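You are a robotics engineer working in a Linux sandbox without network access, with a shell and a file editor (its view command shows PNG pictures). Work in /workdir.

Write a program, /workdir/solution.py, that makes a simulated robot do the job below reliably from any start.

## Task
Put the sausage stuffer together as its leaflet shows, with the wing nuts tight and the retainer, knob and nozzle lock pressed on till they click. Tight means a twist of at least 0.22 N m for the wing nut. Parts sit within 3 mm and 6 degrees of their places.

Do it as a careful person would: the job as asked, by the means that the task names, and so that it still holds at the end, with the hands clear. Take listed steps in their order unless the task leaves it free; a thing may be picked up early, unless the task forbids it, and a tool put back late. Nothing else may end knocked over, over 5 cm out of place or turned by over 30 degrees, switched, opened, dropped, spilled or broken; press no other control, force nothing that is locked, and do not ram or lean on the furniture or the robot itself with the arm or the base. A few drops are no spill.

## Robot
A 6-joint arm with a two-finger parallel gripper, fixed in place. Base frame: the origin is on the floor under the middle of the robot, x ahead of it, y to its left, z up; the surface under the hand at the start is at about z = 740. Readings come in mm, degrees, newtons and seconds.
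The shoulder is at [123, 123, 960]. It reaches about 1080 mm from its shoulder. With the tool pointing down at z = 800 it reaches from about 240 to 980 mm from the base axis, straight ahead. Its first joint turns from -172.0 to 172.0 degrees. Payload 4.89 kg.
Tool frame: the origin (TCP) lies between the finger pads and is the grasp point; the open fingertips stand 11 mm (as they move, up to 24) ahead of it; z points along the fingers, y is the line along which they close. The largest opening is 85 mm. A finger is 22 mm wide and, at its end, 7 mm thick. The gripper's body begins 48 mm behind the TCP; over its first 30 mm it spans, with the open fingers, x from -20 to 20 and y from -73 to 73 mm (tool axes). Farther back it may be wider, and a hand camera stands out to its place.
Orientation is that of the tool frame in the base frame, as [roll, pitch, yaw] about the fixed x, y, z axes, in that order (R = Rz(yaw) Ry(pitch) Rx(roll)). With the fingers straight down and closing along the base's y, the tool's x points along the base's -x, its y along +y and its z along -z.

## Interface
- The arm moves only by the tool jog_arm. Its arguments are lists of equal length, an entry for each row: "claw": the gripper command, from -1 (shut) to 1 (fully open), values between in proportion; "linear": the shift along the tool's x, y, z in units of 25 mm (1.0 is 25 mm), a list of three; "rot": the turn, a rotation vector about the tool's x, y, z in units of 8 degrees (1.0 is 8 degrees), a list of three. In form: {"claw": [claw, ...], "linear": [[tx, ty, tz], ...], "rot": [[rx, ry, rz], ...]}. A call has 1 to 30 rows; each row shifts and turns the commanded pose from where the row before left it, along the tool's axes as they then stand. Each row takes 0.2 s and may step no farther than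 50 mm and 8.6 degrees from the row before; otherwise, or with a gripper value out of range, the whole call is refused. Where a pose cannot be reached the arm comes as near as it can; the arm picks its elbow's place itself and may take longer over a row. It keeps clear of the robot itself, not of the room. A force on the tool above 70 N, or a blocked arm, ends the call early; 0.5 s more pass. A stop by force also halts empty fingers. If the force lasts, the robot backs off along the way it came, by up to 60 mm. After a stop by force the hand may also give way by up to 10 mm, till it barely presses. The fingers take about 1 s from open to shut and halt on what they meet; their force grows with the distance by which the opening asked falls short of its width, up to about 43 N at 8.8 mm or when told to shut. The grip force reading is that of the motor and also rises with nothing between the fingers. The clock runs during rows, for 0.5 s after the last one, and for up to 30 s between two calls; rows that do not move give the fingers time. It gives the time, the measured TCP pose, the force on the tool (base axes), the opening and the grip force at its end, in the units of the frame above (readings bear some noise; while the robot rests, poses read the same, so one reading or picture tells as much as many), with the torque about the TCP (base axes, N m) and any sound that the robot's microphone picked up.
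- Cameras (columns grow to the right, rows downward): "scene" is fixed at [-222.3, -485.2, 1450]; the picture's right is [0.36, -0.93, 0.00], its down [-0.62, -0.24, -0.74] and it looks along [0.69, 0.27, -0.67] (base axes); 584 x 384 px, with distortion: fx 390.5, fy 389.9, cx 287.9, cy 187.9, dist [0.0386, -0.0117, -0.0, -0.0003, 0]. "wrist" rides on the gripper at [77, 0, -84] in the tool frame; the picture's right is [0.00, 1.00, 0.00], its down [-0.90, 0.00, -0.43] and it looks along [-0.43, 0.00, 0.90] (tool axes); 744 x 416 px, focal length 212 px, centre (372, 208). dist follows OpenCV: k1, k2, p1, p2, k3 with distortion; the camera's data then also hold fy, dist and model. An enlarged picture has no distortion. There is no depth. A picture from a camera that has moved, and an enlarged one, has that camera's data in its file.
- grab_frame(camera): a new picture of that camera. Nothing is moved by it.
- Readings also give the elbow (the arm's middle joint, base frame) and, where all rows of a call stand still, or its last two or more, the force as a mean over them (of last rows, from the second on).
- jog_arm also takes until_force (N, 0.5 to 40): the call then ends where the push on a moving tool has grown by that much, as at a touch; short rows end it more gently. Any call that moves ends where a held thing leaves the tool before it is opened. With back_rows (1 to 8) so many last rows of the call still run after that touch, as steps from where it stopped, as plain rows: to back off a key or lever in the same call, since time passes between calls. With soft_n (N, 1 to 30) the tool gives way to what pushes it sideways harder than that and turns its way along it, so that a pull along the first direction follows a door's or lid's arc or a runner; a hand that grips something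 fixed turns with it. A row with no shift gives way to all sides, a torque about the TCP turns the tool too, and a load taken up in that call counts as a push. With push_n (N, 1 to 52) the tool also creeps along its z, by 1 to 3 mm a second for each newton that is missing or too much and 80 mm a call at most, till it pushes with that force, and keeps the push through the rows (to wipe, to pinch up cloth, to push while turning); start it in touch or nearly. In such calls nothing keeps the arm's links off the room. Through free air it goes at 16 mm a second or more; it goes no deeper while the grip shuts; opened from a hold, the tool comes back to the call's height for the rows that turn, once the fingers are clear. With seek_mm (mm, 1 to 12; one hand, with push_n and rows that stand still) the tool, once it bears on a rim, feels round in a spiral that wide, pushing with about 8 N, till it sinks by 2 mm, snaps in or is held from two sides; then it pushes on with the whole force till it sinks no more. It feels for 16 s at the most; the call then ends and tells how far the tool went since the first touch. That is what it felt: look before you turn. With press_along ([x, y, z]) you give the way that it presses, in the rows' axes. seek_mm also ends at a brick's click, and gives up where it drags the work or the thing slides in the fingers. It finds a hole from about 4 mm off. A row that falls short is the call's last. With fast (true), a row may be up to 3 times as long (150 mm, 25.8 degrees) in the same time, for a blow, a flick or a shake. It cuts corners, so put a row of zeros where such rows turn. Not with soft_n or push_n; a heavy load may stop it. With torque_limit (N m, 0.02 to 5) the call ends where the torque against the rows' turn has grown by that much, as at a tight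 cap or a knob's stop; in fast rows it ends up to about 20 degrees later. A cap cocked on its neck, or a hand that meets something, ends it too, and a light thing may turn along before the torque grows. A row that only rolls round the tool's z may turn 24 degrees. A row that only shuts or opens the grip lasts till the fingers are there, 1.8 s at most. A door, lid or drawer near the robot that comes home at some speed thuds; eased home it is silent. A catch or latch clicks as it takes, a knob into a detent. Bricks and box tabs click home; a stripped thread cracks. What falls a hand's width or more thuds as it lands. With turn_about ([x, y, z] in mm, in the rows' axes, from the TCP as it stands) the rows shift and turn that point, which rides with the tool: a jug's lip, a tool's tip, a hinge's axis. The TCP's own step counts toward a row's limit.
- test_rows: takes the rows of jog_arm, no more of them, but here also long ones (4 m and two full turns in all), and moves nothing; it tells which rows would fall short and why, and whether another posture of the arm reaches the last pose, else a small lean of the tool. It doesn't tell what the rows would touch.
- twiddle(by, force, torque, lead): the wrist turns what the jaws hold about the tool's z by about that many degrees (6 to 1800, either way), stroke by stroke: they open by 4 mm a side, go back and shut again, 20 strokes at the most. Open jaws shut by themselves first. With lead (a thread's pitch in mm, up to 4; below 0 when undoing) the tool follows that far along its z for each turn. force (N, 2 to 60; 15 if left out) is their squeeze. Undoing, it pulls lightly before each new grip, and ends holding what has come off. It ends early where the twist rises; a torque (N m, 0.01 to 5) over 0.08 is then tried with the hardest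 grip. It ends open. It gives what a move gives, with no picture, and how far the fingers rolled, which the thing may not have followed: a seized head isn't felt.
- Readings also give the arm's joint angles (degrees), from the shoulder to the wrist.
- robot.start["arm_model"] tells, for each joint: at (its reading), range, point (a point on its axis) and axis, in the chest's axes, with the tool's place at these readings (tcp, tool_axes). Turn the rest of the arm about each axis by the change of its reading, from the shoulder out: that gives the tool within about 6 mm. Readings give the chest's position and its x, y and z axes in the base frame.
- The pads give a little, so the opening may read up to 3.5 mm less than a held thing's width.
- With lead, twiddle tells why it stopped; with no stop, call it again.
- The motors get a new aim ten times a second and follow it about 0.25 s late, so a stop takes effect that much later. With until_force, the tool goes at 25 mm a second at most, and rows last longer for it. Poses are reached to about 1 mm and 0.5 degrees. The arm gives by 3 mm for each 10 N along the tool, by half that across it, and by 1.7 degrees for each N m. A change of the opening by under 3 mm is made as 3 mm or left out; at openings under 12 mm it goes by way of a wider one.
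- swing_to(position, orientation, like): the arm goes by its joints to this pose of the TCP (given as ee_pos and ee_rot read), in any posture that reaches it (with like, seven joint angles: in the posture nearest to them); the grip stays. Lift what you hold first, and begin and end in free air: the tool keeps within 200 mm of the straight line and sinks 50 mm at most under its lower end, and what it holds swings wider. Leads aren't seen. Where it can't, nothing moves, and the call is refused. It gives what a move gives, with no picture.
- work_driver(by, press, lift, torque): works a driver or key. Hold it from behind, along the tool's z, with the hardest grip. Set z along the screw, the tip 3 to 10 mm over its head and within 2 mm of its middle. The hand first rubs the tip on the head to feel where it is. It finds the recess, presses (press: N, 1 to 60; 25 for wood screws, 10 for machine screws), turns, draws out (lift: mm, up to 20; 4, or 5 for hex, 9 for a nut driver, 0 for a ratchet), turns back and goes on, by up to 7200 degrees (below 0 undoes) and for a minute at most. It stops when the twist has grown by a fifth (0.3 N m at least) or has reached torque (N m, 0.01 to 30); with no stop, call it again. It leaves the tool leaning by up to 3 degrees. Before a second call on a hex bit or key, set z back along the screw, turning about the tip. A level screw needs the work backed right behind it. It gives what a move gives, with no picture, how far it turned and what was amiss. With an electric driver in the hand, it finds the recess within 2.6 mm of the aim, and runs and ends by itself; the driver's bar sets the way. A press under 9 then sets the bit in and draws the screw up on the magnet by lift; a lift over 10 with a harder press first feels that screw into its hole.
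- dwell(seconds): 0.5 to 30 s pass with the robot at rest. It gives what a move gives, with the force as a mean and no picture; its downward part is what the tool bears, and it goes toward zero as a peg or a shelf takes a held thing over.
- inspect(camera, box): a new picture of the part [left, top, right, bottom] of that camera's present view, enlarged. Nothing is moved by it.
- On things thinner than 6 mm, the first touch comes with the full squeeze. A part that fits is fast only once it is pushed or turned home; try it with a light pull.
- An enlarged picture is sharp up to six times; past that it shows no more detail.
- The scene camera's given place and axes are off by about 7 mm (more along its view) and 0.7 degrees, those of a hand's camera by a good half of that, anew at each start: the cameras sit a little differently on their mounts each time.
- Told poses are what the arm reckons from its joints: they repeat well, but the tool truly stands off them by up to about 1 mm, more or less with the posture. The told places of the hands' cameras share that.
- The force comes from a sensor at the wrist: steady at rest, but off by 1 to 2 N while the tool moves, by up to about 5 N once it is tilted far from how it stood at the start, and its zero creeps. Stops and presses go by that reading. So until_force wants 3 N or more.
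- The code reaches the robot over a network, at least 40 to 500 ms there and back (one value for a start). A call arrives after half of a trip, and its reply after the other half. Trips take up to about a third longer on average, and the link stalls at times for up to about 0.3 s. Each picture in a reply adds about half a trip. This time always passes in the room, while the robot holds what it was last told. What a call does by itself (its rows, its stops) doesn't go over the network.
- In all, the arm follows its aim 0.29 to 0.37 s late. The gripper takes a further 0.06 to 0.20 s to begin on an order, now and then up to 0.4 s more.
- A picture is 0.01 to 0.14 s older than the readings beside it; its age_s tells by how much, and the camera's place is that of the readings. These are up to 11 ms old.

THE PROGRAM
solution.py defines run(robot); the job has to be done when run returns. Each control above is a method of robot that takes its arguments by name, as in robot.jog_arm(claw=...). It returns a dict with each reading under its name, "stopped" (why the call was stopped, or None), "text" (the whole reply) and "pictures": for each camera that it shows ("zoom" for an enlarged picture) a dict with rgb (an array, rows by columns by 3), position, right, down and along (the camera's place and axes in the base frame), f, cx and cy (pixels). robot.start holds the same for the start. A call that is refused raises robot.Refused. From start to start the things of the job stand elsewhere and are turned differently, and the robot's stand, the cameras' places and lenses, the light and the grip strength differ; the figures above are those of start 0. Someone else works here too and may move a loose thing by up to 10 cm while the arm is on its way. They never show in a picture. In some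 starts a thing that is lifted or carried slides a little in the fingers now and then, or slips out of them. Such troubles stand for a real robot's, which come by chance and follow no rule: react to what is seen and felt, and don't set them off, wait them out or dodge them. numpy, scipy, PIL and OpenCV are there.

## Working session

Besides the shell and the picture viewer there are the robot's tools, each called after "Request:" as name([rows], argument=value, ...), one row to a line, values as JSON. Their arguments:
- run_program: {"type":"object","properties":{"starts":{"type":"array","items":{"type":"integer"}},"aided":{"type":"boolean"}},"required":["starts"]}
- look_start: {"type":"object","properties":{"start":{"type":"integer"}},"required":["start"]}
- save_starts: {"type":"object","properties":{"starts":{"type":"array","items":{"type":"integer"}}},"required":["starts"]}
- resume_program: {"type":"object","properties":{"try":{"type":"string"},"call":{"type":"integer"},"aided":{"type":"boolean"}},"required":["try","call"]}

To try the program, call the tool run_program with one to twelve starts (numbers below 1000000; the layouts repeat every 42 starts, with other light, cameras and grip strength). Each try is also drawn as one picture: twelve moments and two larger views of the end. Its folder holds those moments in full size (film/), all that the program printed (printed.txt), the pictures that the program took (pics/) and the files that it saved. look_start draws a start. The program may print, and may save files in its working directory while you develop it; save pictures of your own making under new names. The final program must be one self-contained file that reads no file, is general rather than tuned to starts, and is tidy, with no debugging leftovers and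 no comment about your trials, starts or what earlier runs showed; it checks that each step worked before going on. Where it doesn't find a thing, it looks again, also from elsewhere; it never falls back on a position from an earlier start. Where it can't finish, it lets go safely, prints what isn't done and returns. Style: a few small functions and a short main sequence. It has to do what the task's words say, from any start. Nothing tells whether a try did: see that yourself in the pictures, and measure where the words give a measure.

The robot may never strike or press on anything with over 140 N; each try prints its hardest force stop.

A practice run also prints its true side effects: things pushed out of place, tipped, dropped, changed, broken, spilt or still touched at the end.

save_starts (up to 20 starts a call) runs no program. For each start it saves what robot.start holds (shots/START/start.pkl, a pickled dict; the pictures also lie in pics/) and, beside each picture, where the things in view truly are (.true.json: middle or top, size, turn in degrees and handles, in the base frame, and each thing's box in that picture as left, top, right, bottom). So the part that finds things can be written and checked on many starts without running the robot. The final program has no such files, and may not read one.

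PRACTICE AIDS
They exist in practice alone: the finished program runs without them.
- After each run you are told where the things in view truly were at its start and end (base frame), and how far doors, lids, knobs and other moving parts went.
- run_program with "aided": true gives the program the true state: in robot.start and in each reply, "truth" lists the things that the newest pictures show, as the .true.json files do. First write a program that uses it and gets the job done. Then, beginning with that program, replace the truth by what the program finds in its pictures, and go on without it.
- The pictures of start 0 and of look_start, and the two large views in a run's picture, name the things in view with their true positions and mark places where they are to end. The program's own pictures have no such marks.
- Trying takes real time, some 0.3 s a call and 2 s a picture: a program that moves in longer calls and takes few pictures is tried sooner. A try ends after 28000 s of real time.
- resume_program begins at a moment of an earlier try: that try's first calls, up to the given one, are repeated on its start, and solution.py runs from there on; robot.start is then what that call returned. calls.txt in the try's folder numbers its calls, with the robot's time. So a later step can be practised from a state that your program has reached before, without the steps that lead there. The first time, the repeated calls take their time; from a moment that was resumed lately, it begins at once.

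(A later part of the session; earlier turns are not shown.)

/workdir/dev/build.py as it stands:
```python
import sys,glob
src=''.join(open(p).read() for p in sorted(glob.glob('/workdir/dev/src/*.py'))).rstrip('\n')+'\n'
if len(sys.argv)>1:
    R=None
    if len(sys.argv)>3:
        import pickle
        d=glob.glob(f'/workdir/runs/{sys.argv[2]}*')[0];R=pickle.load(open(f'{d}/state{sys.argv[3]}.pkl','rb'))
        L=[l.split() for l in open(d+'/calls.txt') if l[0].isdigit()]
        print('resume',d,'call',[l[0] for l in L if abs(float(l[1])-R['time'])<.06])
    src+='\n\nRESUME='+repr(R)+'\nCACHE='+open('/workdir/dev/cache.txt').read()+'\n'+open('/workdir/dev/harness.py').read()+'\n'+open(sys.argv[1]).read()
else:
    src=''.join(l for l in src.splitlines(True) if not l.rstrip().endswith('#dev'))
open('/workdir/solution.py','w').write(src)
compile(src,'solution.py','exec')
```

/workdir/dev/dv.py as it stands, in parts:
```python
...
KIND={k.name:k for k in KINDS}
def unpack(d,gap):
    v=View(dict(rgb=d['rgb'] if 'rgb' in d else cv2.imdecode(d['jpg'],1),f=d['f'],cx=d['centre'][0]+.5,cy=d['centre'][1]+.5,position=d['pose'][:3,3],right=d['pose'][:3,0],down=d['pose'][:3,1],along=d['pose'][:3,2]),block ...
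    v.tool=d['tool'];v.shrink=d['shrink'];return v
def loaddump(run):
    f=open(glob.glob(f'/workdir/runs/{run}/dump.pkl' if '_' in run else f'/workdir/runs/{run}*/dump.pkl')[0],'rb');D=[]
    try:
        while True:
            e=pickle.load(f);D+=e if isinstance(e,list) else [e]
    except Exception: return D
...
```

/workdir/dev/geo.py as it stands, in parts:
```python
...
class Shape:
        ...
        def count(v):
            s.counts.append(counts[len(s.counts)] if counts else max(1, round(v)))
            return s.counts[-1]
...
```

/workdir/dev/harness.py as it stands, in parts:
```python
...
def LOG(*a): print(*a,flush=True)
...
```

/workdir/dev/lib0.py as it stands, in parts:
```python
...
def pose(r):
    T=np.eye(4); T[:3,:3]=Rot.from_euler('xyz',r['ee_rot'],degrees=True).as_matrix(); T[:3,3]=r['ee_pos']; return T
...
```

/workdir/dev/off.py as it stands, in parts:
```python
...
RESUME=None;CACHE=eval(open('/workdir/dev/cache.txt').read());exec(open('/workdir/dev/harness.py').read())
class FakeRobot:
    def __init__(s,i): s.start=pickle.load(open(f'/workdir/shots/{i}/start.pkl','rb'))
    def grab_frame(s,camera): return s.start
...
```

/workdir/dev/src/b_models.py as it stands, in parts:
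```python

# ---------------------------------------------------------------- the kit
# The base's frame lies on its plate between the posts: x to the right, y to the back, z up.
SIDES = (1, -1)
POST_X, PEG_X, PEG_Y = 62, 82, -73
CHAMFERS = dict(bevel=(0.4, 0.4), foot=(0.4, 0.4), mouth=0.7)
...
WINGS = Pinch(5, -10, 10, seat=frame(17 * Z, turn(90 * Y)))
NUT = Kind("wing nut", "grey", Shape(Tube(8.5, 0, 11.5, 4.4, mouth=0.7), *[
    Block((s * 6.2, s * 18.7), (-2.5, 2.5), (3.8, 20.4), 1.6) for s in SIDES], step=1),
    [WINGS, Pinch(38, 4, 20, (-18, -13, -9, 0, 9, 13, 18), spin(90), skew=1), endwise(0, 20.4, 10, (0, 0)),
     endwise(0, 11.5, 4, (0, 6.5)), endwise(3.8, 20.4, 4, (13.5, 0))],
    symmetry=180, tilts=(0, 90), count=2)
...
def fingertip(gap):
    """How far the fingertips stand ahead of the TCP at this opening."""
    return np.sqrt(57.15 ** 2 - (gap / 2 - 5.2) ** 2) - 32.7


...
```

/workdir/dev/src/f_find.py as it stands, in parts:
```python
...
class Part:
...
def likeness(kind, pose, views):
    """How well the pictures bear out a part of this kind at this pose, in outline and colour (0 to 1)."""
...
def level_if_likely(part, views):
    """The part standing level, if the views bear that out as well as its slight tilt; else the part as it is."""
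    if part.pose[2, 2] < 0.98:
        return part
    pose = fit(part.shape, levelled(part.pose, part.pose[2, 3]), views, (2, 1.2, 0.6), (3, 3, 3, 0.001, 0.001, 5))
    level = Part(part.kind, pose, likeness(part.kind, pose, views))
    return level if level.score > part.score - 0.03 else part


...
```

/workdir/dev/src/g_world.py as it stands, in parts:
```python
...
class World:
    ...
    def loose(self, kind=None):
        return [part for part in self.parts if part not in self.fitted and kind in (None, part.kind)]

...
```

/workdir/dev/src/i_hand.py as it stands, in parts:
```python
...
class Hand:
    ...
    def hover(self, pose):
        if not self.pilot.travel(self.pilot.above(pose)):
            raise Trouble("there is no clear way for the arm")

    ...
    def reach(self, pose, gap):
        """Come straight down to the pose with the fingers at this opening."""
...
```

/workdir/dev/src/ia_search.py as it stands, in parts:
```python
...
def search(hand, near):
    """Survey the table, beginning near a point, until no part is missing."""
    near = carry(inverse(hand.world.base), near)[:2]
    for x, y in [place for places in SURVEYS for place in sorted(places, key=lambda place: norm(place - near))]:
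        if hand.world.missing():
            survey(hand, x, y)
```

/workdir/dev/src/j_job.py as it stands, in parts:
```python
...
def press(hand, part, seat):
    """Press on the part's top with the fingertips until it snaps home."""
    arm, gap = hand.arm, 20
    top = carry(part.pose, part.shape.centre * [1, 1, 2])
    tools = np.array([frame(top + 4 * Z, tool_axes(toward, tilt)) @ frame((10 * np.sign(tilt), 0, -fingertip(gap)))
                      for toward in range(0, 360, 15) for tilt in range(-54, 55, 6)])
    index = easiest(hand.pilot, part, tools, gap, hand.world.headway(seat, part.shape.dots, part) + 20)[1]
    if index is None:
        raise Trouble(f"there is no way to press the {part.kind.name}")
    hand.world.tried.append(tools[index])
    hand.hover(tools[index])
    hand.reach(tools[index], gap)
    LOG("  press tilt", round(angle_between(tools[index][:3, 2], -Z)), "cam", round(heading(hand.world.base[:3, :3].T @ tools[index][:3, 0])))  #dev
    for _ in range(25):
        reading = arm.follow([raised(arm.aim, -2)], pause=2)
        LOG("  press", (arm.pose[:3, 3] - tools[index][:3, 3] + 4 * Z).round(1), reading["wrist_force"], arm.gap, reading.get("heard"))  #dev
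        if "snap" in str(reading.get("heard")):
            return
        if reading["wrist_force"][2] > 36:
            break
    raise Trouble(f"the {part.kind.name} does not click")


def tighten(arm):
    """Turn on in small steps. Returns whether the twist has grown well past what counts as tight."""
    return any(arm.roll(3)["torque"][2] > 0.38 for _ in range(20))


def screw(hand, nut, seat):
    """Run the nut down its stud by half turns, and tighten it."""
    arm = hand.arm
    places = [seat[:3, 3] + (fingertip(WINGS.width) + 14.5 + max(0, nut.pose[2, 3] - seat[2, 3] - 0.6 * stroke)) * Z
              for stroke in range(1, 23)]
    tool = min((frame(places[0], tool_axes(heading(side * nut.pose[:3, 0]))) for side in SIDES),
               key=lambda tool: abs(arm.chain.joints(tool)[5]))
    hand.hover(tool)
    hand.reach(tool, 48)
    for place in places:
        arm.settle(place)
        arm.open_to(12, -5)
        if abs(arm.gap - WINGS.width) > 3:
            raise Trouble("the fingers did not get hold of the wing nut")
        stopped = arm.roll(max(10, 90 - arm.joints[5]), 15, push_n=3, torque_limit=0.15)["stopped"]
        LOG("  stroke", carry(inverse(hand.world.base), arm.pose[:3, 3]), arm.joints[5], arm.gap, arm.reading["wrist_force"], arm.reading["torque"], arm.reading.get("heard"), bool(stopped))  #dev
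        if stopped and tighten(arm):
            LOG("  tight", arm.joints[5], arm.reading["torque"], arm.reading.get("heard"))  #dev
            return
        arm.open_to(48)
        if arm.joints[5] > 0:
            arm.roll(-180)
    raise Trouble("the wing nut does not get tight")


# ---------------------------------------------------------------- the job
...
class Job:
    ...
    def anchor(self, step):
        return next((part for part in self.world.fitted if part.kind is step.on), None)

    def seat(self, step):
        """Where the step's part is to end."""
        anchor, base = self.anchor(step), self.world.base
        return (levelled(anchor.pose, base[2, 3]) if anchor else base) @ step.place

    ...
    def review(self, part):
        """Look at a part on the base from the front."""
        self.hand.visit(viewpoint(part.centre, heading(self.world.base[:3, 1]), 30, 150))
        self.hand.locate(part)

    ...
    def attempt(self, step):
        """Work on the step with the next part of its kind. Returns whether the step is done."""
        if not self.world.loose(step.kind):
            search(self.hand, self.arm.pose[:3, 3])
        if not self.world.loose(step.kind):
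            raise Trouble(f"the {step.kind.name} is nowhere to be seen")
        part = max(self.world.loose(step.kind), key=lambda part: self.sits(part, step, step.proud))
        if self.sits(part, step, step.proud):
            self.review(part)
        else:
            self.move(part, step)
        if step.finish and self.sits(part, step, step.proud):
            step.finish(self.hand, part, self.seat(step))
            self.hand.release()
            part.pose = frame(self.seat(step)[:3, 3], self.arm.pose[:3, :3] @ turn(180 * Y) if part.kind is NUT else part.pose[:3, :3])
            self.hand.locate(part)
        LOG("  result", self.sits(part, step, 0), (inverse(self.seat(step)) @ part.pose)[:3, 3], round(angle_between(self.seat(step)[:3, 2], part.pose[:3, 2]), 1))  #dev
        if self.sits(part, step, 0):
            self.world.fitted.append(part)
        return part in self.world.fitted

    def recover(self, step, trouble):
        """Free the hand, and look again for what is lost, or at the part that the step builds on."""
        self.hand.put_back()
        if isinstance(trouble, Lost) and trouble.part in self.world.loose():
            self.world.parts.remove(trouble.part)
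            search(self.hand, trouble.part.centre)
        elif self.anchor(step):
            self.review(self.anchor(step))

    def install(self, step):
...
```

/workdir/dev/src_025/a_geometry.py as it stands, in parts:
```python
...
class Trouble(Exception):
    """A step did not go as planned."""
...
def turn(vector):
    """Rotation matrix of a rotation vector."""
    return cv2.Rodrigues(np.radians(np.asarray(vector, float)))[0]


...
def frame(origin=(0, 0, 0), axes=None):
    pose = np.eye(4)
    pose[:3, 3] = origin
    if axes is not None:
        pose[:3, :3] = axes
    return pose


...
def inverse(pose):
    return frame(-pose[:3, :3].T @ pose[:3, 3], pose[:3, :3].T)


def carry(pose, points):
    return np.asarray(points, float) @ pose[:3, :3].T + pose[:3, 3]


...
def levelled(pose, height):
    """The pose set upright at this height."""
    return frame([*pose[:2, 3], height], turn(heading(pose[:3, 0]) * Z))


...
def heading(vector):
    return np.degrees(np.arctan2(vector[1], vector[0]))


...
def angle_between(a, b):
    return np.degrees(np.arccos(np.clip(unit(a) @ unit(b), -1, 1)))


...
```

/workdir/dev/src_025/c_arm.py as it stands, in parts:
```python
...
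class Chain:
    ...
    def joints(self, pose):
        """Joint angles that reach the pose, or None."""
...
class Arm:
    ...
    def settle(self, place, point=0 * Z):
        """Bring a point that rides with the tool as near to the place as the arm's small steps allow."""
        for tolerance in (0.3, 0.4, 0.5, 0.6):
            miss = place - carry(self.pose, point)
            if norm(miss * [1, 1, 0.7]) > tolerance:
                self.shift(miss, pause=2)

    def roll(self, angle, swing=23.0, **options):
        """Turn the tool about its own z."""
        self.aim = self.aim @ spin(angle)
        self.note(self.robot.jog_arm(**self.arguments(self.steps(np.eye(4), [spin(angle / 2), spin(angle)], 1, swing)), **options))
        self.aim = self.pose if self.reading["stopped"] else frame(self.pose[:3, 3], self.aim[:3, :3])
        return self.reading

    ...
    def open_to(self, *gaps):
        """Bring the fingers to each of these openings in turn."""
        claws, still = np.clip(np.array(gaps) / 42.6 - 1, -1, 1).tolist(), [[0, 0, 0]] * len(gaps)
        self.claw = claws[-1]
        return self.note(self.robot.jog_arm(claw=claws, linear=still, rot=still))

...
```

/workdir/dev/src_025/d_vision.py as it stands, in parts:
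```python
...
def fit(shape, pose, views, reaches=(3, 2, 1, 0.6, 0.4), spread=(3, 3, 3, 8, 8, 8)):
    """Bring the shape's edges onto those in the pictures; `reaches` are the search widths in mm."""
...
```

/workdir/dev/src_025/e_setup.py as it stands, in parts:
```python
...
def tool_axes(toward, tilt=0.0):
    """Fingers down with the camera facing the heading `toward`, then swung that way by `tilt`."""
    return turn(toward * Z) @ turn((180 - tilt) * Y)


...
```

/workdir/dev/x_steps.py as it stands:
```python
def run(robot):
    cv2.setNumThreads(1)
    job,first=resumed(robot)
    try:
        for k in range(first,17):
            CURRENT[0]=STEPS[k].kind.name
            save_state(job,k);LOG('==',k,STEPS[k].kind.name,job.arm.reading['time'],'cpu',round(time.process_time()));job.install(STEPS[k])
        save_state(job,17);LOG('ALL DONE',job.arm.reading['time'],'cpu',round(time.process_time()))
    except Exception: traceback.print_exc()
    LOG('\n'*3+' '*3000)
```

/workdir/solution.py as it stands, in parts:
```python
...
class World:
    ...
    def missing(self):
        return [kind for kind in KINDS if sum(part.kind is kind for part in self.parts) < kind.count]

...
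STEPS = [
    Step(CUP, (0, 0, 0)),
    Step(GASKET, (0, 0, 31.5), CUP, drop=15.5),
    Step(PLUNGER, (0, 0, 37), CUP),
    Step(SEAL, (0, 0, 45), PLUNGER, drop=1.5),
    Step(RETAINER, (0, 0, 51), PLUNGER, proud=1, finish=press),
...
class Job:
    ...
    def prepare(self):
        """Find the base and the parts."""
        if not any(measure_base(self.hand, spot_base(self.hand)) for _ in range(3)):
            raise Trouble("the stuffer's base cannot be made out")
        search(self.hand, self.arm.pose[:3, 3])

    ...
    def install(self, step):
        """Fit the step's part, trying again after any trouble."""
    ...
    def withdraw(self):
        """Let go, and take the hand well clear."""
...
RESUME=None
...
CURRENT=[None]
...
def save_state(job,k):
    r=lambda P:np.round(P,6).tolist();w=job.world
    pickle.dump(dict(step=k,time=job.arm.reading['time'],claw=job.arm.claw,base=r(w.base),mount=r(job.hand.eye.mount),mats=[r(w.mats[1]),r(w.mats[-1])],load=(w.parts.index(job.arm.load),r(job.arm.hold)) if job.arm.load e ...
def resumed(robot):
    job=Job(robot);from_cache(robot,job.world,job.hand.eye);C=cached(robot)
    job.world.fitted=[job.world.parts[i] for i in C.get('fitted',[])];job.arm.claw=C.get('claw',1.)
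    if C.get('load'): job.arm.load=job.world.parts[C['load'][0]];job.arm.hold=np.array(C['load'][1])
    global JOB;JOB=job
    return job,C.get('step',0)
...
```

```bash
cd /workdir/dev; cat > ed.py <<'E'
def sub(p,a,b):
    p='/workdir/dev/src/'+p;s=open(p).read();assert s.count(a)==1,(p,s.count(a),a);open(p,'w').write(s.replace(a,b))
def between(p,a,b,new):
    p='/workdir/dev/src/'+p;s=open(p).read();i=s.index(a);j=s.index(b,i) if b else len(s);open(p,'w').write(s[:i]+new+s[j:])
E
python3 - <<'E'
exec(open('/workdir/dev/ed.py').read())
sub('j_job.py','frame((10 * np.sign(tilt), 0, -fingertip(gap)))','frame((-10 * np.sign(tilt), 0, -fingertip(gap)))')
between('j_job.py','def screw(','# ------','''def screw(hand, nut, seat):
    """Run the nut down its stud by half turns, and tighten it."""
    arm, above = hand.arm, (fingertip(WINGS.width) + 14.5) * Z
    nut.pose = frame([*seat[:2, 3], nut.pose[2, 3]], nut.pose[:3, :3])
    tool = min((frame(nut.pose[:3, 3] + above, tool_axes(heading(side * nut.pose[:3, 0]))) for side in SIDES),
               key=lambda tool: abs(arm.chain.joints(tool)[5]))
    hand.hover(tool)
    hand.reach(tool, 48)
    for _ in range(22):
        arm.open_to(12, -5)
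        if abs(arm.gap - WINGS.width) > 3:
            raise Trouble("the fingers did not get hold of the wing nut")
        tight = arm.roll(max(10, 90 - arm.joints[5]), 15, push_n=3, torque_limit=0.15)["stopped"] and tighten(arm)
        LOG("  stroke", carry(inverse(hand.world.base), arm.pose[:3, 3]), arm.joints[5], arm.gap, arm.reading["wrist_force"], arm.reading["torque"], arm.reading.get("heard"), tight)  #dev
        nut.pose = frame([*seat[:2, 3], max(seat[2, 3], nut.pose[2, 3] - PITCH / 2)], turn(heading(arm.pose[:3, 0]) * Z))
        if tight:
            return
        arm.open_to(48)
        if arm.joints[5] > 0:
            arm.roll(-180)
        arm.settle(nut.pose[:3, 3] + above)
    raise Trouble("the wing nut does not get tight")


''')
sub('j_job.py','''            part.pose = frame(self.seat(step)[:3, 3], self.arm.pose[:3, :3] @ turn(180 * Y) if part.kind is NUT else part.pose[:3, :3])
''','')
sub('j_job.py','''        if isinstance(trouble, Lost) and trouble.part in self.world.loose():
            self.world.parts.remove(trouble.part)
            search(self.hand, trouble.part.centre)
        elif self.anchor(step):
            self.review(self.anchor(step))
''','''        if not isinstance(trouble, Lost):
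            if self.anchor(step):
                self.review(self.anchor(step))
        elif trouble.part in self.world.loose():
            self.world.parts.remove(trouble.part)
            search(self.hand, trouble.part.centre)
''')
sub('b_models.py','POST_X, PEG_X, PEG_Y = 62, 82, -73','POST_X, PEG_X, PEG_Y, PITCH = 62, 82, -73, 1.25')
E
sed -i 's/^class FakeRobot:/class FakeRobot:\n    Refused=KeyError/' off.py
python3 build.py x_steps.py && OMP_NUM_THREADS=1 timeout 500 python3 t22.py cup,gasket,plunger,seal,retainer,barrel,head,bush,washer,nut,knob,nozzle 2; cat dv.py
```

```text
start 2
  outlet cup      2.8s D cost  1.4 w 58.6 parttilt   0 pick   0 lean  -0 place   0 cam  -60      origin in tool [-0.  -0.  27.1] tips over foot 8.1
  gasket          2.0s D cost  6.9 w 52.0 parttilt   1 pick   1 lean  -1 place   0 cam  -45      origin in tool [-0.  -0.  21.7] tips over foot 1.1
  plunger         2.2s D cost  0.6 w 12.0 parttilt   0 pick   0 lean  -0 place   0 cam  -45      origin in tool [  0.   -0.  165.2] tips over foot 140.7
  piston seal     2.8s D cost  9.8 w 46.0 parttilt   0 pick  48 lean   0 place  48 cam  -90 low  origin in tool [11.5 -0.  22.6] tips over foot 1.7
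  retainer disc   6.0s D cost  6.6 w 44.0 parttilt   1 pick  41 lean  -0 place  42 cam  -90 low  origin in tool [11.5 -0.  22. ] tips over foot 1.5
  barrel          5.9s D cost  2.4 w 52.0 parttilt   0 pick  24 lean  -0 place  24 cam  -30 high origin in tool [-38.3   0.  103.7] tips over foot 87.6
  cross head      0.5s D cost  2.7 w 48.0 parttilt   1 pick   1 lean   1 place   0 cam    0      origin in tool [ 0.   0.  24.3] tips over foot 3.1
  guide bush      1.3s D cost  4.3 w 30.0 parttilt  61 pick  25 lean  -0 place  36 cam  -45 high origin in tool [-17.2   0.   32.6] tips over foot 4.9
  washer          0.9s D cost  5.2 w 24.0 parttilt   1 pick   1 lean   0 place   0 cam  -40      origin in tool [ 0. -0. 21.] tips over foot -3.1
  washer          0.5s D cost  5.2 w 24.0 parttilt   2 pick   2 lean  -0 place   0 cam  -40      origin in tool [ 0.  0. 21.] tips over foot -2.9
  wing nut        3.8s r cost 10.5 w 38.0 parttilt  91 pick  43 lean   2 place  48 cam -102 high origin in tool [-5.9 -0.  29.4] tips over foot 1.7
  wing nut        0.2s D cost  1.4 w 5.0 parttilt   0 pick   0 lean   0 place   0 cam  -45      origin in tool [ 0.   0.  36.4] tips over foot 12.0
  wing nut        2.1s r cost  6.7 w 38.0 parttilt  91 pick   6 lean  -5 place   6 cam  -74      origin in tool [-6.7 -0.  18.8] tips over foot 2.1
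  wing nut        0.5s r cost  8.8 w 38.0 parttilt  91 pick  61 lean   5 place  30 cam  -43 low  origin in tool [ 0.3  0.  31.5] tips over foot 1.2
  wing nut        0.2s D cost  1.5 w 5.0 parttilt   0 pick   0 lean   0 place   0 cam  -45      origin in tool [ 0.   0.  36.4] tips over foot 12.0
  palm knob       0.8s D cost  1.2 w 42.0 parttilt   0 pick   0 lean  -0 place   0 cam  -45      origin in tool [ 0.   0.  29.2] tips over foot 7.0
  steel nozzle    1.3s D cost  1.6 w 16.6 parttilt  95 pick  11 lean  -0 place   6 cam  -90 low  origin in tool [-33.7   0.   19.9] tips over foot 2.7
  nozzle lock     2.2s D cost  3.0 w 38.0 parttilt   0 pick  24 lean   0 place  24 cam  -90 low  origin in tool [ 2.2  0.  28.4] tips over foot 2.1
  wide nozzle     1.9s D cost  0.8 w 19.0 parttilt   0 pick   6 lean  -0 place   6 cam -145 low  origin in tool [ 5.8  0.  71.7] tips over foot 46.8
  thin nozzle     2.2s D cost  0.6 w 12.4 parttilt   0 pick   6 lean  -0 place   6 cam  -25 low  origin in tool [ 3.6  0.  53.3] tips over foot 28.0
exec(open('/workdir/dev/load.py').read())
KIND={k.name:k for k in KINDS}
def unpack(d,gap):
    v=View(dict(rgb=d['rgb'] if 'rgb' in d else cv2.imdecode(d['jpg'],1),f=d['f'],cx=d['centre'][0]+.5,cy=d['centre'][1]+.5,position=d['pose'][:3,3],right=d['pose'][:3,0],down=d['pose'][:3,1],along=d['pose'][:3,2]),blockers=[(finger_shape(gap),d['tool'])])
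    v.tool=d['tool'];v.shrink=d['shrink'];return v
def loaddump(run):
    f=open(glob.glob(f'/workdir/runs/{run}/dump.pkl' if '_' in run else f'/workdir/runs/{run}*/dump.pkl')[0],'rb');D=[]
    try:
        while True:
            e=pickle.load(f);D+=e if isinstance(e,list) else [e]
    except Exception: return D
if __name__=='__main__':
    D=loaddump(sys.argv[1]);ims=[];lab=[]
    for k,(tag,name,P,gap,vs) in enumerate(D):
        if any(all(w in f'{tag} {name} #{k}#' for w in a.split('+')) for a in sys.argv[2:]):
            for d in vs:
                v=unpack(d,gap);im=draw(v,[(KIND[name].shape if name in KIND else BASE,P)]);ims.append(cv2.resize(im[::-1,::-1],None,fx=.66,fy=.66,interpolation=cv2.INTER_AREA));lab.append(f'{k} {tag} {name}')
    sheet(ims,3,labels=lab)
```

```bash
cd /workdir/dev; cat > t25.py <<'E'
__name__='x';exec(open('/workdir/dev/dv.py').read())
for run in sys.argv[1:]:
  for k,(tag,name,P,gap,vs) in enumerate(loaddump(run)):
    if tag=='locate' and P[2,2]>.98 and angle_between(P[:3,2],Z)>.9:
        views=[unpack(d,gap) for d in vs];kind=KIND[name];a=Part(kind,P,likeness(kind,P,views))
        pose=fit(kind.shape,levelled(P,P[2,3]),views,(2,1.2,.6),(3,3,3,.001,.001,5))
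        print(run,k,name,round(angle_between(P[:3,2],Z),1),round(a.score,3),round(likeness(kind,pose,views),3),round(angle_between(pose[:3,2],Z),2),(pose-P)[:3,3])
E
OMP_NUM_THREADS=1 python3 t25.py 025_start5 025_start3 025_start7 025_start1
```

```text
025_start5 46 piston seal 3.8 0.695 0.726 0.0 [-0.45  0.27 -0.45]
025_start5 58 cross head 1.7 0.921 0.881 0.0 [ 0.2  -0.17 -0.22]
025_start5 72 washer 1.0 0.874 0.871 0.0 [ 0.02  0.06 -0.01]
025_start5 73 washer 2.3 0.94 0.946 0.0 [ 0.01 -0.02 -0.07]
025_start5 122 nozzle lock 1.2 0.942 0.939 0.0 [-0.11  0.36  0.05]
025_start3 14 gasket 1.1 0.819 0.804 0.0 [ 0.13 -0.02 -0.15]
025_start3 21 gasket 0.9 0.834 0.822 0.0 [ 0.11 -0.03 -0.12]
025_start3 56 piston seal 0.9 0.868 0.876 0.0 [0.17 0.15 0.08]
025_start1 13 gasket 0.9 0.846 0.851 0.0 [ 0.11 -0.02 -0.09]
```

```bash
cd /workdir/dev; python3 - <<'E'
exec(open('/workdir/dev/ed.py').read())
sub('f_find.py','return level if level.score > part.score - 0.03 else part','return level if level.score > part.score - 0.03 or angle_between(part.pose[:3, 2], Z) < 2.5 else part')
E
cat > x_steps.py <<'E'
def run(robot):
    cv2.setNumThreads(1)
    global JOB
    first=0
    try:
        if RESUME: job,first=resumed(robot)
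        else:
            JOB=job=Job(robot);job.prepare()
            LOG('missing',[k.name for k in job.world.missing()])
        for k in range(first,17):
            CURRENT[0]=STEPS[k].kind.name
            save_state(job,k);LOG('==',k,STEPS[k].kind.name,job.arm.reading['time'],'cpu',round(time.process_time()));job.install(STEPS[k])
        save_state(job,17);LOG('ALL DONE',job.arm.reading['time'],'cpu',round(time.process_time()))
        job.withdraw()
    except Exception: traceback.print_exc()
    LOG('\n'*3+' '*3000)
E
cat > names.py <<'E'
import ast,builtins,symtable,sys
src=open('/workdir/solution.py').read();top=symtable.symtable(src,'s','exec')
known={s.get_name() for s in top.get_symbols() if s.is_assigned() or s.is_imported() or s.is_namespace()}|set(dir(builtins))
def walk(t):
    for s in t.get_symbols():
        if s.is_global() and s.is_referenced() and s.get_name() not in known: print('undefined',s.get_name(),'in',t.get_name())
        if t.get_type()=='function' and s.is_local() and not s.is_referenced() and not s.is_free() and s.get_name() not in('_','self','.0') and '-u' in sys.argv and not any(s.get_name() in [x.get_name() for x in c.get_symbols()] for c in t.get_children()): print('unused',s.get_name(),'in',t.get_name())
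    for c in t.get_children(): walk(c)
walk(top)
tree=ast.parse(src)
attrs={n.attr for n in ast.walk(tree) if isinstance(n,ast.Attribute) and isinstance(n.ctx,ast.Load)};names={n.id for n in ast.walk(tree) if isinstance(n,ast.Name) and isinstance(n.ctx,ast.Load)}
defs={n.name for n in ast.walk(tree) if isinstance(n,(ast.FunctionDef,ast.ClassDef))};stores={n.attr for n in ast.walk(tree) if isinstance(n,ast.Attribute) and isinstance(n.ctx,ast.Store)}
own={n.attr for n in ast.walk(tree) if isinstance(n,ast.Attribute) and isinstance(n.ctx,ast.Load) and (isinstance(n.value,ast.Name) and n.value.id in('self','hand','arm','job','world','pilot','part','plan','step','eye','view','kind') or isinstance(n.value,ast.Attribute) and n.value.attr in('hand','arm','world','pilot','eye','kind','plan'))}
print('no such attribute:',own-defs-stores)
if '-u' in sys.argv: print('never used:',(defs|stores|known-set(dir(builtins)))-attrs-names)
E
python3 build.py && python3 names.py -u; python3 build.py x_steps.py && python3 names.py
```

```text
unused points in line_samples
unused axis in edges
unused signs in edges
unused step in __init__
unused points in distance
unused across in seams
unused tip in finger_shape
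unused inner in finger_shape
unused reach in fit
unused reach in calibrate
unused area in identify
unused effort in identify
unused places in identify
unused kind in loose
unused ignore in things
unused pose in landing
unused pose in headway
unused cost in grips
unused lever in grips
unused top in press
unused place in detours
no such attribute: set()
never used: {'run'}
no such attribute: set()
```

Request:
run_program(starts=[1,2,3,4,8,9,10,11,13,15,17,19], aided=true)

```text
start 1: the program ran to its end; ended at 4940 s after 4065 calls; force stops 0; side effects: none; picture: runs/026_start1/film.png
truly, at the start (base frame, mm): outlet cup middle [707.0, -191.0, 774.0], turned -135.0 degrees; gasket middle [742.0, 1.0, 760.0], turned -135.0 degrees; plunger middle [887.0, -117.0, 839.0], turned -110.0 degrees; piston seal middle [682.0, -59.0, 761.0], turned -135.0 degrees; barrel middle [829.0, -235.0, 810.0], turned -24.0 degrees; cross head middle [788.0, -102.0, 756.0], turned -135.0 degrees; guide bush middle [221.0, -465.0, 760.0], turned -64.0 degrees; washer middle [328.0, -399.0, 759.0], turned -135.0 degrees; washer middle [279.0, -448.0, 759.0], turned -135.0 degrees; steel nozzle middle [264.0, -523.0, 761.0], turned -123.0 degrees; wide nozzle middle [351.0, -730.0, 792.0], turned -41.0 degrees; thin nozzle middle [397.0, -529.0, 782.0], turned 9.0 degrees; retainer disc middle [570.0, -113.0, 755.0], turned 75.0 degrees; wing nut middle [521.0, -572.0, 758.0], turned -73.0 degrees; wing nut middle [381.0, -595.0, 758.0], turned -58.0 degrees; palm knob middle [476.0, -511.0, 768.0], turned -177.0 degrees
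truly, at the end (base frame, mm): outlet cup middle [583.0, -371.0, 779.0], turned -134.0 degrees; plunger middle [594.0, -381.0, 881.0], turned -111.0 degrees; barrel middle [594.0, -381.0, 852.0], turned -45.0 degrees; cross head middle [593.0, -381.0, 918.0], turned -135.0 degrees; guide bush middle [593.0, -381.0, 925.0], turned -71.0 degrees; washer middle [550.0, -425.0, 926.0], turned -138.0 degrees; washer middle [279.0, -448.0, 759.0], turned -135.0 degrees; steel nozzle middle [264.0, -523.0, 761.0], turned -123.0 degrees; wide nozzle middle [351.0, -730.0, 792.0], turned -41.0 degrees; thin nozzle middle [397.0, -529.0, 782.0], turned 9.0 degrees; wing nut middle [521.0, -572.0, 758.0], turned -73.0 degrees; wing nut middle [381.0, -595.0, 758.0], turned -58.0 degrees; palm knob middle [476.0, -511.0, 768.0], turned -177.0 degrees; nozzle lock middle [243.0, -644.0, 753.0], turned 135.0 degrees; nozzle board middle [353.0, -551.0, 753.0], turned -135.0 degrees

start 2: the simulator could not run this start; take another

start 3: the simulator could not run this start; take another

start 4: the simulator could not run this start; take another

start 8: the program ran to its end; ended at 4164 s after 3555 calls; force stops 0; side effects: none; picture: runs/026_start8/film.png
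truly, at the start (base frame, mm): outlet cup middle [711.0, -254.0, 774.0], turned -132.0 degrees; gasket middle [736.0, -61.0, 760.0], turned -132.0 degrees; plunger middle [885.0, -164.0, 839.0], turned 64.0 degrees; piston seal middle [679.0, -124.0, 761.0], turned -132.0 degrees; barrel middle [868.0, -271.0, 810.0], turned -39.0 degrees; cross head middle [787.0, -161.0, 756.0], turned -132.0 degrees; guide bush middle [387.0, -656.0, 760.0], turned -158.0 degrees; washer middle [328.0, -470.0, 759.0], turned -135.0 degrees; washer middle [279.0, -519.0, 759.0], turned -135.0 degrees; steel nozzle middle [354.0, -788.0, 761.0], turned 63.0 degrees; wide nozzle middle [184.0, -583.0, 792.0], turned 107.0 degrees; thin nozzle middle [477.0, -687.0, 782.0], turned 102.0 degrees; retainer disc middle [560.0, -202.0, 753.0], turned -123.0 degrees; wing nut middle [428.0, -493.0, 748.0], turned 131.0 degrees; wing nut middle [331.0, -640.0, 758.0], turned -9.0 degrees; palm knob middle [381.0, -558.0, 768.0], turned -136.0 degrees
truly, at the end (base frame, mm): outlet cup middle [583.0, -442.0, 779.0], turned -135.0 degrees; gasket middle [593.0, -451.0, 789.0], turned -147.0 degrees; plunger middle [660.0, -519.0, 755.0], turned -38.0 degrees; piston seal middle [679.0, -124.0, 761.0], turned -132.0 degrees; barrel middle [868.0, -271.0, 810.0], turned -39.0 degrees; cross head middle [787.0, -161.0, 756.0], turned -132.0 degrees; guide bush middle [387.0, -656.0, 760.0], turned -158.0 degrees; washer middle [328.0, -470.0, 759.0], turned -135.0 degrees; washer middle [279.0, -519.0, 759.0], turned -135.0 degrees; steel nozzle middle [354.0, -788.0, 761.0], turned 63.0 degrees; wide nozzle middle [184.0, -583.0, 792.0], turned 107.0 degrees; thin nozzle middle [477.0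, -687.0, 782.0], turned 102.0 degrees; retainer disc middle [560.0, -202.0, 753.0], turned -123.0 degrees; wing nut middle [428.0, -493.0, 748.0], turned 131.0 degrees; wing nut middle [331.0, -640.0, 758.0], turned -9.0 degrees; palm knob middle [381.0, -558.0, 768.0], turned -136.0 degrees

start 9: the simulator could not run this start; take another

start 10: the simulator could not run this start; take another

start 11: the program ran to its end; ended at 1527 s after 892 calls; force stops 0; side effects: none; picture: runs/026_start11/film.png
truly, at the start (base frame, mm): outlet cup middle [742.0, -85.0, 774.0], turned -135.0 degrees; gasket middle [777.0, 107.0, 760.0], turned -135.0 degrees; plunger middle [822.0, -164.0, 839.0], turned -135.0 degrees; piston seal middle [717.0, 47.0, 761.0], turned -135.0 degrees; barrel middle [892.0, -106.0, 810.0], turned 96.0 degrees; cross head middle [942.0, 4.0, 756.0], turned -69.0 degrees; guide bush middle [484.0, -503.0, 760.0], turned -66.0 degrees; washer middle [363.0, -293.0, 759.0], turned -135.0 degrees; washer middle [314.0, -342.0, 759.0], turned -135.0 degrees; steel nozzle middle [195.0, -414.0, 758.0], turned 1.0 degrees; wide nozzle middle [286.0, -419.0, 792.0], turned 30.0 degrees; thin nozzle middle [398.0, -352.0, 782.0], turned 165.0 degrees; retainer disc middle [823.0, -40.0, 755.0], turned -40.0 degrees; wing nut middle [575.0, -429.0, 748.0], turned -56.0 degrees; wing nut middle [368.0, -473.0, 758.0], turned 31.0 degrees; palm knob middle [516.0, -360.0, 759.0], turned -49.0 degrees
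truly, at the end (base frame, mm): outlet cup middle [619.0, -265.0, 779.0], turned -135.0 degrees; plunger middle [629.0, -275.0, 881.0], turned -122.0 degrees; barrel middle [629.0, -275.0, 852.0], turned 153.0 degrees; cross head middle [628.0, -276.0, 918.0], turned -135.0 degrees; guide bush middle [628.0, -275.0, 925.0], turned -59.0 degrees; washer middle [585.0, -319.0, 926.0], turned -142.0 degrees; washer middle [314.0, -342.0, 759.0], turned -135.0 degrees; steel nozzle middle [195.0, -414.0, 758.0], turned 1.0 degrees; wide nozzle middle [286.0, -419.0, 792.0], turned 30.0 degrees; thin nozzle middle [398.0, -352.0, 782.0], turned 165.0 degrees; wing nut middle [575.0, -429.0, 748.0], turned -56.0 degrees; wing nut middle [368.0, -473.0, 758.0], turned 31.0 degrees; palm knob middle [516.0, -360.0, 759.0], turned -49.0 degrees; nozzle lock middle [275.0, -502.0, 758.0], turned 130.0 degrees

start 13: the simulator could not run this start; take another

start 15: the simulator could not run this start; take another

start 17: the program ran to its end; ended at 6023 s after 3888 calls; force stops 0; side effects: none; picture: runs/026_start17/film.png
truly, at the start (base frame, mm): outlet cup middle [785.0, -35.0, 774.0], turned -133.0 degrees; gasket middle [813.0, 157.0, 760.0], turned -133.0 degrees; plunger middle [868.0, -84.0, 839.0], turned -150.0 degrees; piston seal middle [755.0, 95.0, 761.0], turned -133.0 degrees; barrel middle [949.0, -23.0, 810.0], turned -87.0 degrees; cross head middle [863.0, 56.0, 756.0], turned -133.0 degrees; guide bush middle [457.0, -447.0, 760.0], turned -55.0 degrees; washer middle [399.0, -257.0, 759.0], turned -135.0 degrees; washer middle [349.0, -307.0, 759.0], turned -135.0 degrees; steel nozzle middle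 [290.0, -473.0, 756.0], turned -89.0 degrees; wide nozzle middle [302.0, -344.0, 792.0], turned -53.0 degrees; thin nozzle middle [461.0, -290.0, 782.0], turned -129.0 degrees; retainer disc middle [638.0, 36.0, 755.0], turned 43.0 degrees; wing nut middle [416.0, -349.0, 758.0], turned -11.0 degrees; wing nut middle [372.0, -411.0, 758.0], turned -24.0 degrees; palm knob middle [521.0, -280.0, 761.0], turned 135.0 degrees
truly, at the end (base frame, mm): outlet cup middle [654.0, -230.0, 779.0], turned -135.0 degrees; barrel middle [665.0, -240.0, 852.0], turned 11.0 degrees; cross head middle [663.0, -240.0, 918.0], turned -136.0 degrees; washer middle [349.0, -307.0, 759.0], turned -135.0 degrees; steel nozzle middle [290.0, -473.0, 756.0], turned -89.0 degrees; wide nozzle middle [302.0, -344.0, 792.0], turned -53.0 degrees; thin nozzle middle [461.0, -290.0, 782.0], turned -129.0 degrees; wing nut middle [419.0, -350.0, 758.0], turned -10.0 degrees; wing nut middle [374.0, -412.0, 758.0], turned -24.0 degrees; palm knob middle [518.0, -277.0, 761.0], turned 132.0 degrees; nozzle lock middle [432.0, -530.0, 758.0], turned 180.0 degrees; nozzle board middle [423.0, -410.0, 753.0], turned -135.0 degrees

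start 19: the simulator could not run this start; take another
```

```bash
cd /workdir/dev; ls -la ../runs | tail -16; for s in ../runs/026_*; do echo $s; ls $s | tr '\n' ' '; echo; done; python3 sm.py 026 | cut -c1-180 | head -150
```

```text
drwxr-xr-x  4 agent agent 4096 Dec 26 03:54 025_start6
drwxr-xr-x  4 agent agent 4096 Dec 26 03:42 025_start7
drwxr-xr-x  4 agent agent 4096 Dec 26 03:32 025_start8
drwxr-xr-x  4 agent agent 4096 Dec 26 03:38 025_start9
drwxr-xr-x  4 agent agent 4096 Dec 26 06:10 026_start1
drwxr-xr-x  4 agent agent 4096 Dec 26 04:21 026_start10
drwxr-xr-x  4 agent agent 4096 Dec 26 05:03 026_start11
drwxr-xr-x  4 agent agent 4096 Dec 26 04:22 026_start13
drwxr-xr-x  4 agent agent 4096 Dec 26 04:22 026_start15
drwxr-xr-x  4 agent agent 4096 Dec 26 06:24 026_start17
drwxr-xr-x  4 agent agent 4096 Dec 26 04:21 026_start19
drwxr-xr-x  4 agent agent 4096 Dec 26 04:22 026_start2
drwxr-xr-x  4 agent agent 4096 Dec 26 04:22 026_start3
drwxr-xr-x  4 agent agent 4096 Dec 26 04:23 026_start4
drwxr-xr-x  4 agent agent 4096 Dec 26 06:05 026_start8
drwxr-xr-x  4 agent agent 4096 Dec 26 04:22 026_start9
../runs/026_start1
calls.txt dump.pkl film film.png pics printed.txt solution.py state0.pkl state1.pkl state2.pkl state3.pkl state4.pkl state5.pkl state6.pkl state7.pkl state8.pkl state9.pkl 
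../runs/026_start10
pics printed.txt solution.py 
../runs/026_start11
calls.txt dump.pkl film film.png pics printed.txt solution.py state0.pkl state1.pkl state2.pkl state3.pkl state4.pkl state5.pkl state6.pkl state7.pkl state8.pkl state9.pkl 
../runs/026_start13
pics printed.txt solution.py 
../runs/026_start15
pics printed.txt solution.py 
../runs/026_start17
calls.txt dump.pkl film film.png pics printed.txt solution.py state0.pkl state1.pkl state2.pkl state3.pkl state4.pkl state5.pkl state6.pkl state7.pkl state8.pkl state9.pkl 
../runs/026_start19
pics printed.txt solution.py 
../runs/026_start2
pics printed.txt solution.py 
../runs/026_start3
pics printed.txt solution.py 
../runs/026_start4
pics printed.txt solution.py 
../runs/026_start8
calls.txt dump.pkl film film.png pics printed.txt solution.py state0.pkl state1.pkl state2.pkl 
../runs/026_start9
pics printed.txt solution.py 
##### 026_start1
== 4 retainer disc 572.7 cpu 1
 #30 confirm washer 0.18 moved [-0. 0.4 0.4] tilt 81.4 at [ -12.7 -101.6 12.9] TRUE-est [-201.5 -100.3 -9.1] tilt 0/81
Trying again: the washer has been moved.
 #31 confirm washer 0.16 moved [ 0.5 -1.7 -1.8] tilt 80.0 at [-11.6 -99.9 8.6] TRUE-est [-202. -98.3 -4.9] tilt 0/80
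Trying again: the washer has been moved.
== 5 barrel 1074.3 cpu 245
 #40 confirm barrel 0.76 moved [-2.2 0.6 -2.7] tilt 2.2 at [-268.1 60. -8.2] TRUE-est [ 1.5 -0.8 3.3] tilt 0/2
== 9 washer 1421.9 cpu 264
Trying again: the washer is nowhere to be seen.
Trying again: the washer is nowhere to be seen.
Trying again: the washer is nowhere to be seen.
Trying again: the washer is nowhere to be seen.
Trying again: the washer is nowhere to be seen.
Trying again: the washer is nowhere to be seen.
Trying again: the washer is nowhere to be seen.
Trying again: the washer is nowhere to be seen.
Trying again: the washer is nowhere to be seen.
 #68 locate washer 0.16 moved [-0.6 -0.2 0.7] tilt 20.5 at [-648.2 23.7 8.5] TRUE-est [-518.1 -485.9 161.2] tilt 0/21
Trying again: the washer is not where it should be.
Trying again: the washer is nowhere to be seen.
Trying again: the washer is nowhere to be seen.
Traceback (most recent call last):
<run_path>.Trouble: the washer could not be fitted
 0@160 1@306 2@383 3@465 4@573(2) 5@1074 6@1178 7@1258 8@1346 9@1422
##### 026_start2

##### 026_start3

##### 026_start4

##### 026_start8
== 2 plunger 504.9 cpu 212
Trying again: the plunger slipped out of the fingers.
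Trying again: the plunger is nowhere to be seen.
Trying again: the plunger is nowhere to be seen.
Trying again: the plunger is nowhere to be seen.
Trying again: the plunger is nowhere to be seen.
Trying again: the plunger is nowhere to be seen.
Trying again: the plunger is nowhere to be seen.
Trying again: the plunger is nowhere to be seen.
Trying again: the plunger is nowhere to be seen.
Trying again: the plunger is nowhere to be seen.
Trying again: the plunger is nowhere to be seen.
Trying again: the plunger is nowhere to be seen.
Traceback (most recent call last):
<run_path>.Trouble: the plunger could not be fitted
 0@290(5) 1@432 2@505
##### 026_start9

##### 026_start10

##### 026_start11
== 5 barrel 985.2 cpu 217
 #38 confirm barrel 0.77 moved [ 1.3 -0.5 -1.8] tilt 1.3 at [-307.8 68.4 -7.3] TRUE-est [-1.2 -0.2 2.3] tilt 0/1
Trying again: the barrel is not where it should be.
== 9 washer 1492.7 cpu 242
Trying again: there is no way to grip the washer.
Trying again: there is no way to grip the washer.
Trying again: there is no way to grip the washer.
Trying again: there is no way to grip the washer.
Trying again: there is no way to grip the washer.
Trying again: there is no way to grip the washer.
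Trying again: there is no way to grip the washer.
Trying again: there is no way to grip the washer.
Trying again: there is no way to grip the washer.
Trying again: there is no way to grip the washer.
Trying again: there is no way to grip the washer.
Trying again: there is no way to grip the washer.
Traceback (most recent call last):
<run_path>.Trouble: the washer could not be fitted
 0@397 1@531 2@616 3@703 4@810 5@985 6@1227 7@1316 8@1412 9@1493
##### 026_start13

##### 026_start15

##### 026_start17
== 4 retainer disc 870.4 cpu 2
 !! MOVED palm knob [ 521. -280. 761.] [ 518. -277. 761.] tilt 90 t 987.5 hand [ 700. -193. 997.]
 #35 locate retainer disc 0.80 moved [-0.2 0.3 0.6] tilt 0.0 at [-1. -0. 52.6] TRUE-est [ 1.8 -1.1 -0.8] tilt 0/0
 #36 locate retainer disc 0.90 moved [ 1. -0.3 -0.2] tilt 0.0 at [-1.6 0.9 52.4] TRUE-est [ 0.8 -1.8 -1.6] tilt 0/0
== 5 barrel 1046.5 cpu 258
 slid 1.5 [-1.3 0. 0.4] -1.0
 slid 1.6 [0.3 0. 1.3] 1.0
 #43 watch [0.74 0.63] [ 1.1 -0.7 -1. 0.6 0.2 0.3] gap 51.7 32.1 TRUE-est [1.3 0. 2.1] tilt 1/0
== 6 cross head 1194.4 cpu 266
Trying again: the cross head does not go in.
== 9 washer 1728.0 cpu 278
Trying again: the washer is nowhere to be seen.
Trying again: the washer is nowhere to be seen.
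Trying again: the washer is nowhere to be seen.
Trying again: the washer is nowhere to be seen.
Trying again: the washer is nowhere to be seen.
Trying again: the washer is nowhere to be seen.
Trying again: the washer is nowhere to be seen.
Trying again: the washer is nowhere to be seen.
Trying again: the washer is nowhere to be seen.
Trying again: the washer is nowhere to be seen.
Trying again: the washer is nowhere to be seen.
Trying again: the washer is nowhere to be seen.
Traceback (most recent call last):
<run_path>.Trouble: the washer could not be fitted
 0@419 1@562 2@654 3@749 4@870 5@1046 6@1194(17) 7@1532 8@1633 9@1728
##### 026_start19
```

```bash
cd /workdir/dev; for s in 2 3 10 19; do echo "## $s"; cat ../runs/026_start$s/printed.txt | head; ls ../runs/026_start$s/pics | wc -l; done; for s in 1 8 11 17; do echo "## $s"; sed -n '1,/^== 0/p' ../runs/026_start$s/printed.txt | cut -c1-150; done; df -h /workdir /tmp; free -m; du -sh ../runs
```

```text
## 2
base [ 487.37 -346.46  755.33] [0.87 0.85 0.84 0.86 0.83 0.85 0.81]
70
## 3
base [ 699.03 -275.36  755.07] [0.88 0.85 0.87 0.92 0.87 0.87 0.85]
70
## 10
base [ 770.56 -345.42  755.1 ] [0.84 0.82 0.86 0.86 0.84 0.87 0.83]
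  found 0 palm knob 0.89 [162. -35.  14.] 0
  found 0 thin nozzle 0.82 [209.  44.  28.] 0
  found 0 washer 0.8 [ 194. -193.    4.] 1
  found 0 retainer disc 0.73 [-220. -220.   -1.] 25
  found 0 outlet cup 0.7 [-215.  -55.   20.] 0
70
## 19
base [ 628.32 -345.89  754.71] [0.88 0.84 0.86 0.9  0.84 0.85 0.83]
70
## 1
base [ 593.51 -380.56  754.92] [0.88 0.84 0.87 0.9  0.86 0.88 0.85]
  found 0 cross head 0.91 [-335.  -60.    1.] 1
  found 0 plunger 0.85 [-394.   21.   85.] 0
  found 0 retainer disc 0.83 [-173. -206.    0.] 1
  found 0 barrel 0.82 [-270.   64.   55.] 0
  found 0 outlet cup 0.79 [-215.  -54.   19.] 0
  found 0 piston seal 0.78 [-290. -165.    6.] 0
  found 0 gasket 0.75 [-375. -165.    6.] 1
  found 0 thin nozzle 0.86 [243. -34.  27.] 0
  found 0 washer 0.85 [ 200. -175.    4.] 1
  found 0 palm knob 0.81 [175.   9.  13.] 0
  found 2 washer 0.52 [ -13. -103.   13.] 78
  found 0 nozzle lock 0.93 [434. -62.  -3.] 24
  found 0 guide bush 0.87 [ 322. -204.    6.] 0
  found 0 wide nozzle 0.84 [418.  76.  38.] 0
  found 1 steel nozzle 0.8 [ 334. -133.    6.] 95
  found 2 wing nut 0.63 [301.   1.   3.] 92
  found 2 wing nut 0.57 [186.  83.   3.] 90
missing []
== 0 outlet cup 160.3 cpu 177
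## 8
base [ 593.62 -452.5   755.72] [0.88 0.86 0.88 0.89 0.89 0.84 0.85]
  found 0 cross head 0.94 [-342.  -69.    1.] 0
  found 0 plunger 0.86 [-410.    2.   84.] 0
  found 0 piston seal 0.8 [-292. -171.    6.] 0
  found 0 barrel 0.8 [-322.   66.   56.] 0
  found 0 retainer disc 0.79 [-154. -200.   -2.] 23
  found 0 outlet cup 0.78 [-223.  -57.   19.] 0
  found 0 gasket 0.76 [-377. -176.    5.] 1
  found 0 palm knob 0.91 [225. -75.  14.] 0
  found 0 washer 0.89 [ 200. -175.    4.] 0
  found 1 wing nut 0.79 [146. -88.  -7.] 90
  found 0 nozzle lock 0.92 [385. -63.   3.] 0
  found 0 thin nozzle 0.86 [248.  84.  28.] 0
  found 0 wide nozzle 0.84 [ 382. -197.   37.] 0
  found 0 guide bush 0.83 [290.  -1.   6.] 1
  found 1 steel nozzle 0.84 [407.  69.   6.] 96
  found 2 wing nut 0.61 [318. -53.   2.] 91
missing ['washer']
== 0 outlet cup 290.4 cpu 202
## 11
base [ 628.6  -275.45  755.23] [0.85 0.82 0.86 0.85 0.88 0.85 0.84]
  found 0 cross head 0.91 [-419.   24.    1.] 1
  found 0 retainer disc 0.79 [-304.  -29.    1.] 2
  found 0 piston seal 0.78 [-290. -165.    6.] 0
  found 0 plunger 0.77 [-215.   58.   84.] 0
  found 0 outlet cup 0.77 [-215.  -54.   19.] 0
  found 0 barrel 0.76 [-306.   66.   55.] 0
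  found 0 gasket 0.76 [-375. -165.    5.] 1
  found 0 thin nozzle 0.82 [ 217. -109.   28.] 0
  found 0 washer 0.81 [ 200. -175.    4.] 1
  found 1 palm knob 0.8 [139. -20.   4.] 67
  found 1 wing nut 0.71 [146.  70.  -7.] 89
  found 0 wide nozzle 0.88 [ 344. -140.   37.] 0
  found 0 guide bush 0.82 [263.  59.   5.] 0
  found 0 nozzle lock 0.82 [411. -90.   3.] 1
  found 1 steel nozzle 0.77 [ 405. -209.    2.] 90
  found 2 wing nut 0.56 [324. -45.   3.] 93
missing ['washer']
== 0 outlet cup 396.9 cpu 186
## 17
base [ 662.44 -239.68  755.66] [0.87 0.81 0.86 0.89 0.88 0.88 0.83]
  found 0 cross head 0.86 [-349.  -70.    1.] 1
  found 0 piston seal 0.82 [-300. -173.    6.] 1
  found 0 plunger 0.81 [-254.   34.   85.] 0
  found 0 outlet cup 0.78 [-230.  -60.   20.] 0
  found 0 gasket 0.77 [-385. -176.    5.] 2
  found 0 retainer disc 0.76 [-176. -214.    1.] 1
  found 0 barrel 0.73 [-354.   47.   55.] 0
  found 0 washer 0.74 [ 200. -175.    5.] 2
  found 1 thin nozzle 0.64 [ 179. -108.   27.] 0
  found 1 palm knob 0.63 [129. -73.   7.] 90
  found 1 steel nozzle 0.65 [428. -99.  -0.] 104
  found 1 wide nozzle 0.64 [ 330. -181.   38.] 0
  found 2 guide bush 0.61 [292.   1.   6.] 0
  found 2 nozzle lock 0.58 [368.  43.   1.] 180
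  found 2 wing nut 0.57 [327. -84.   4.] 91
  found 2 wing nut 0.55 [252. -97.   3.] 90
missing ['washer']
== 0 outlet cup 418.7 cpu 225
Filesystem      Size  Used Avail Use% Mounted on
/dev/vda        252G  7.7G   74G  10% /
/dev/vda        252G  7.7G   74G  10% /
               total        used        free      shared  buff/cache   available
Mem:            3984         408        3551          13         276        3575
Swap:              0           0           0
6.3G	../runs
```

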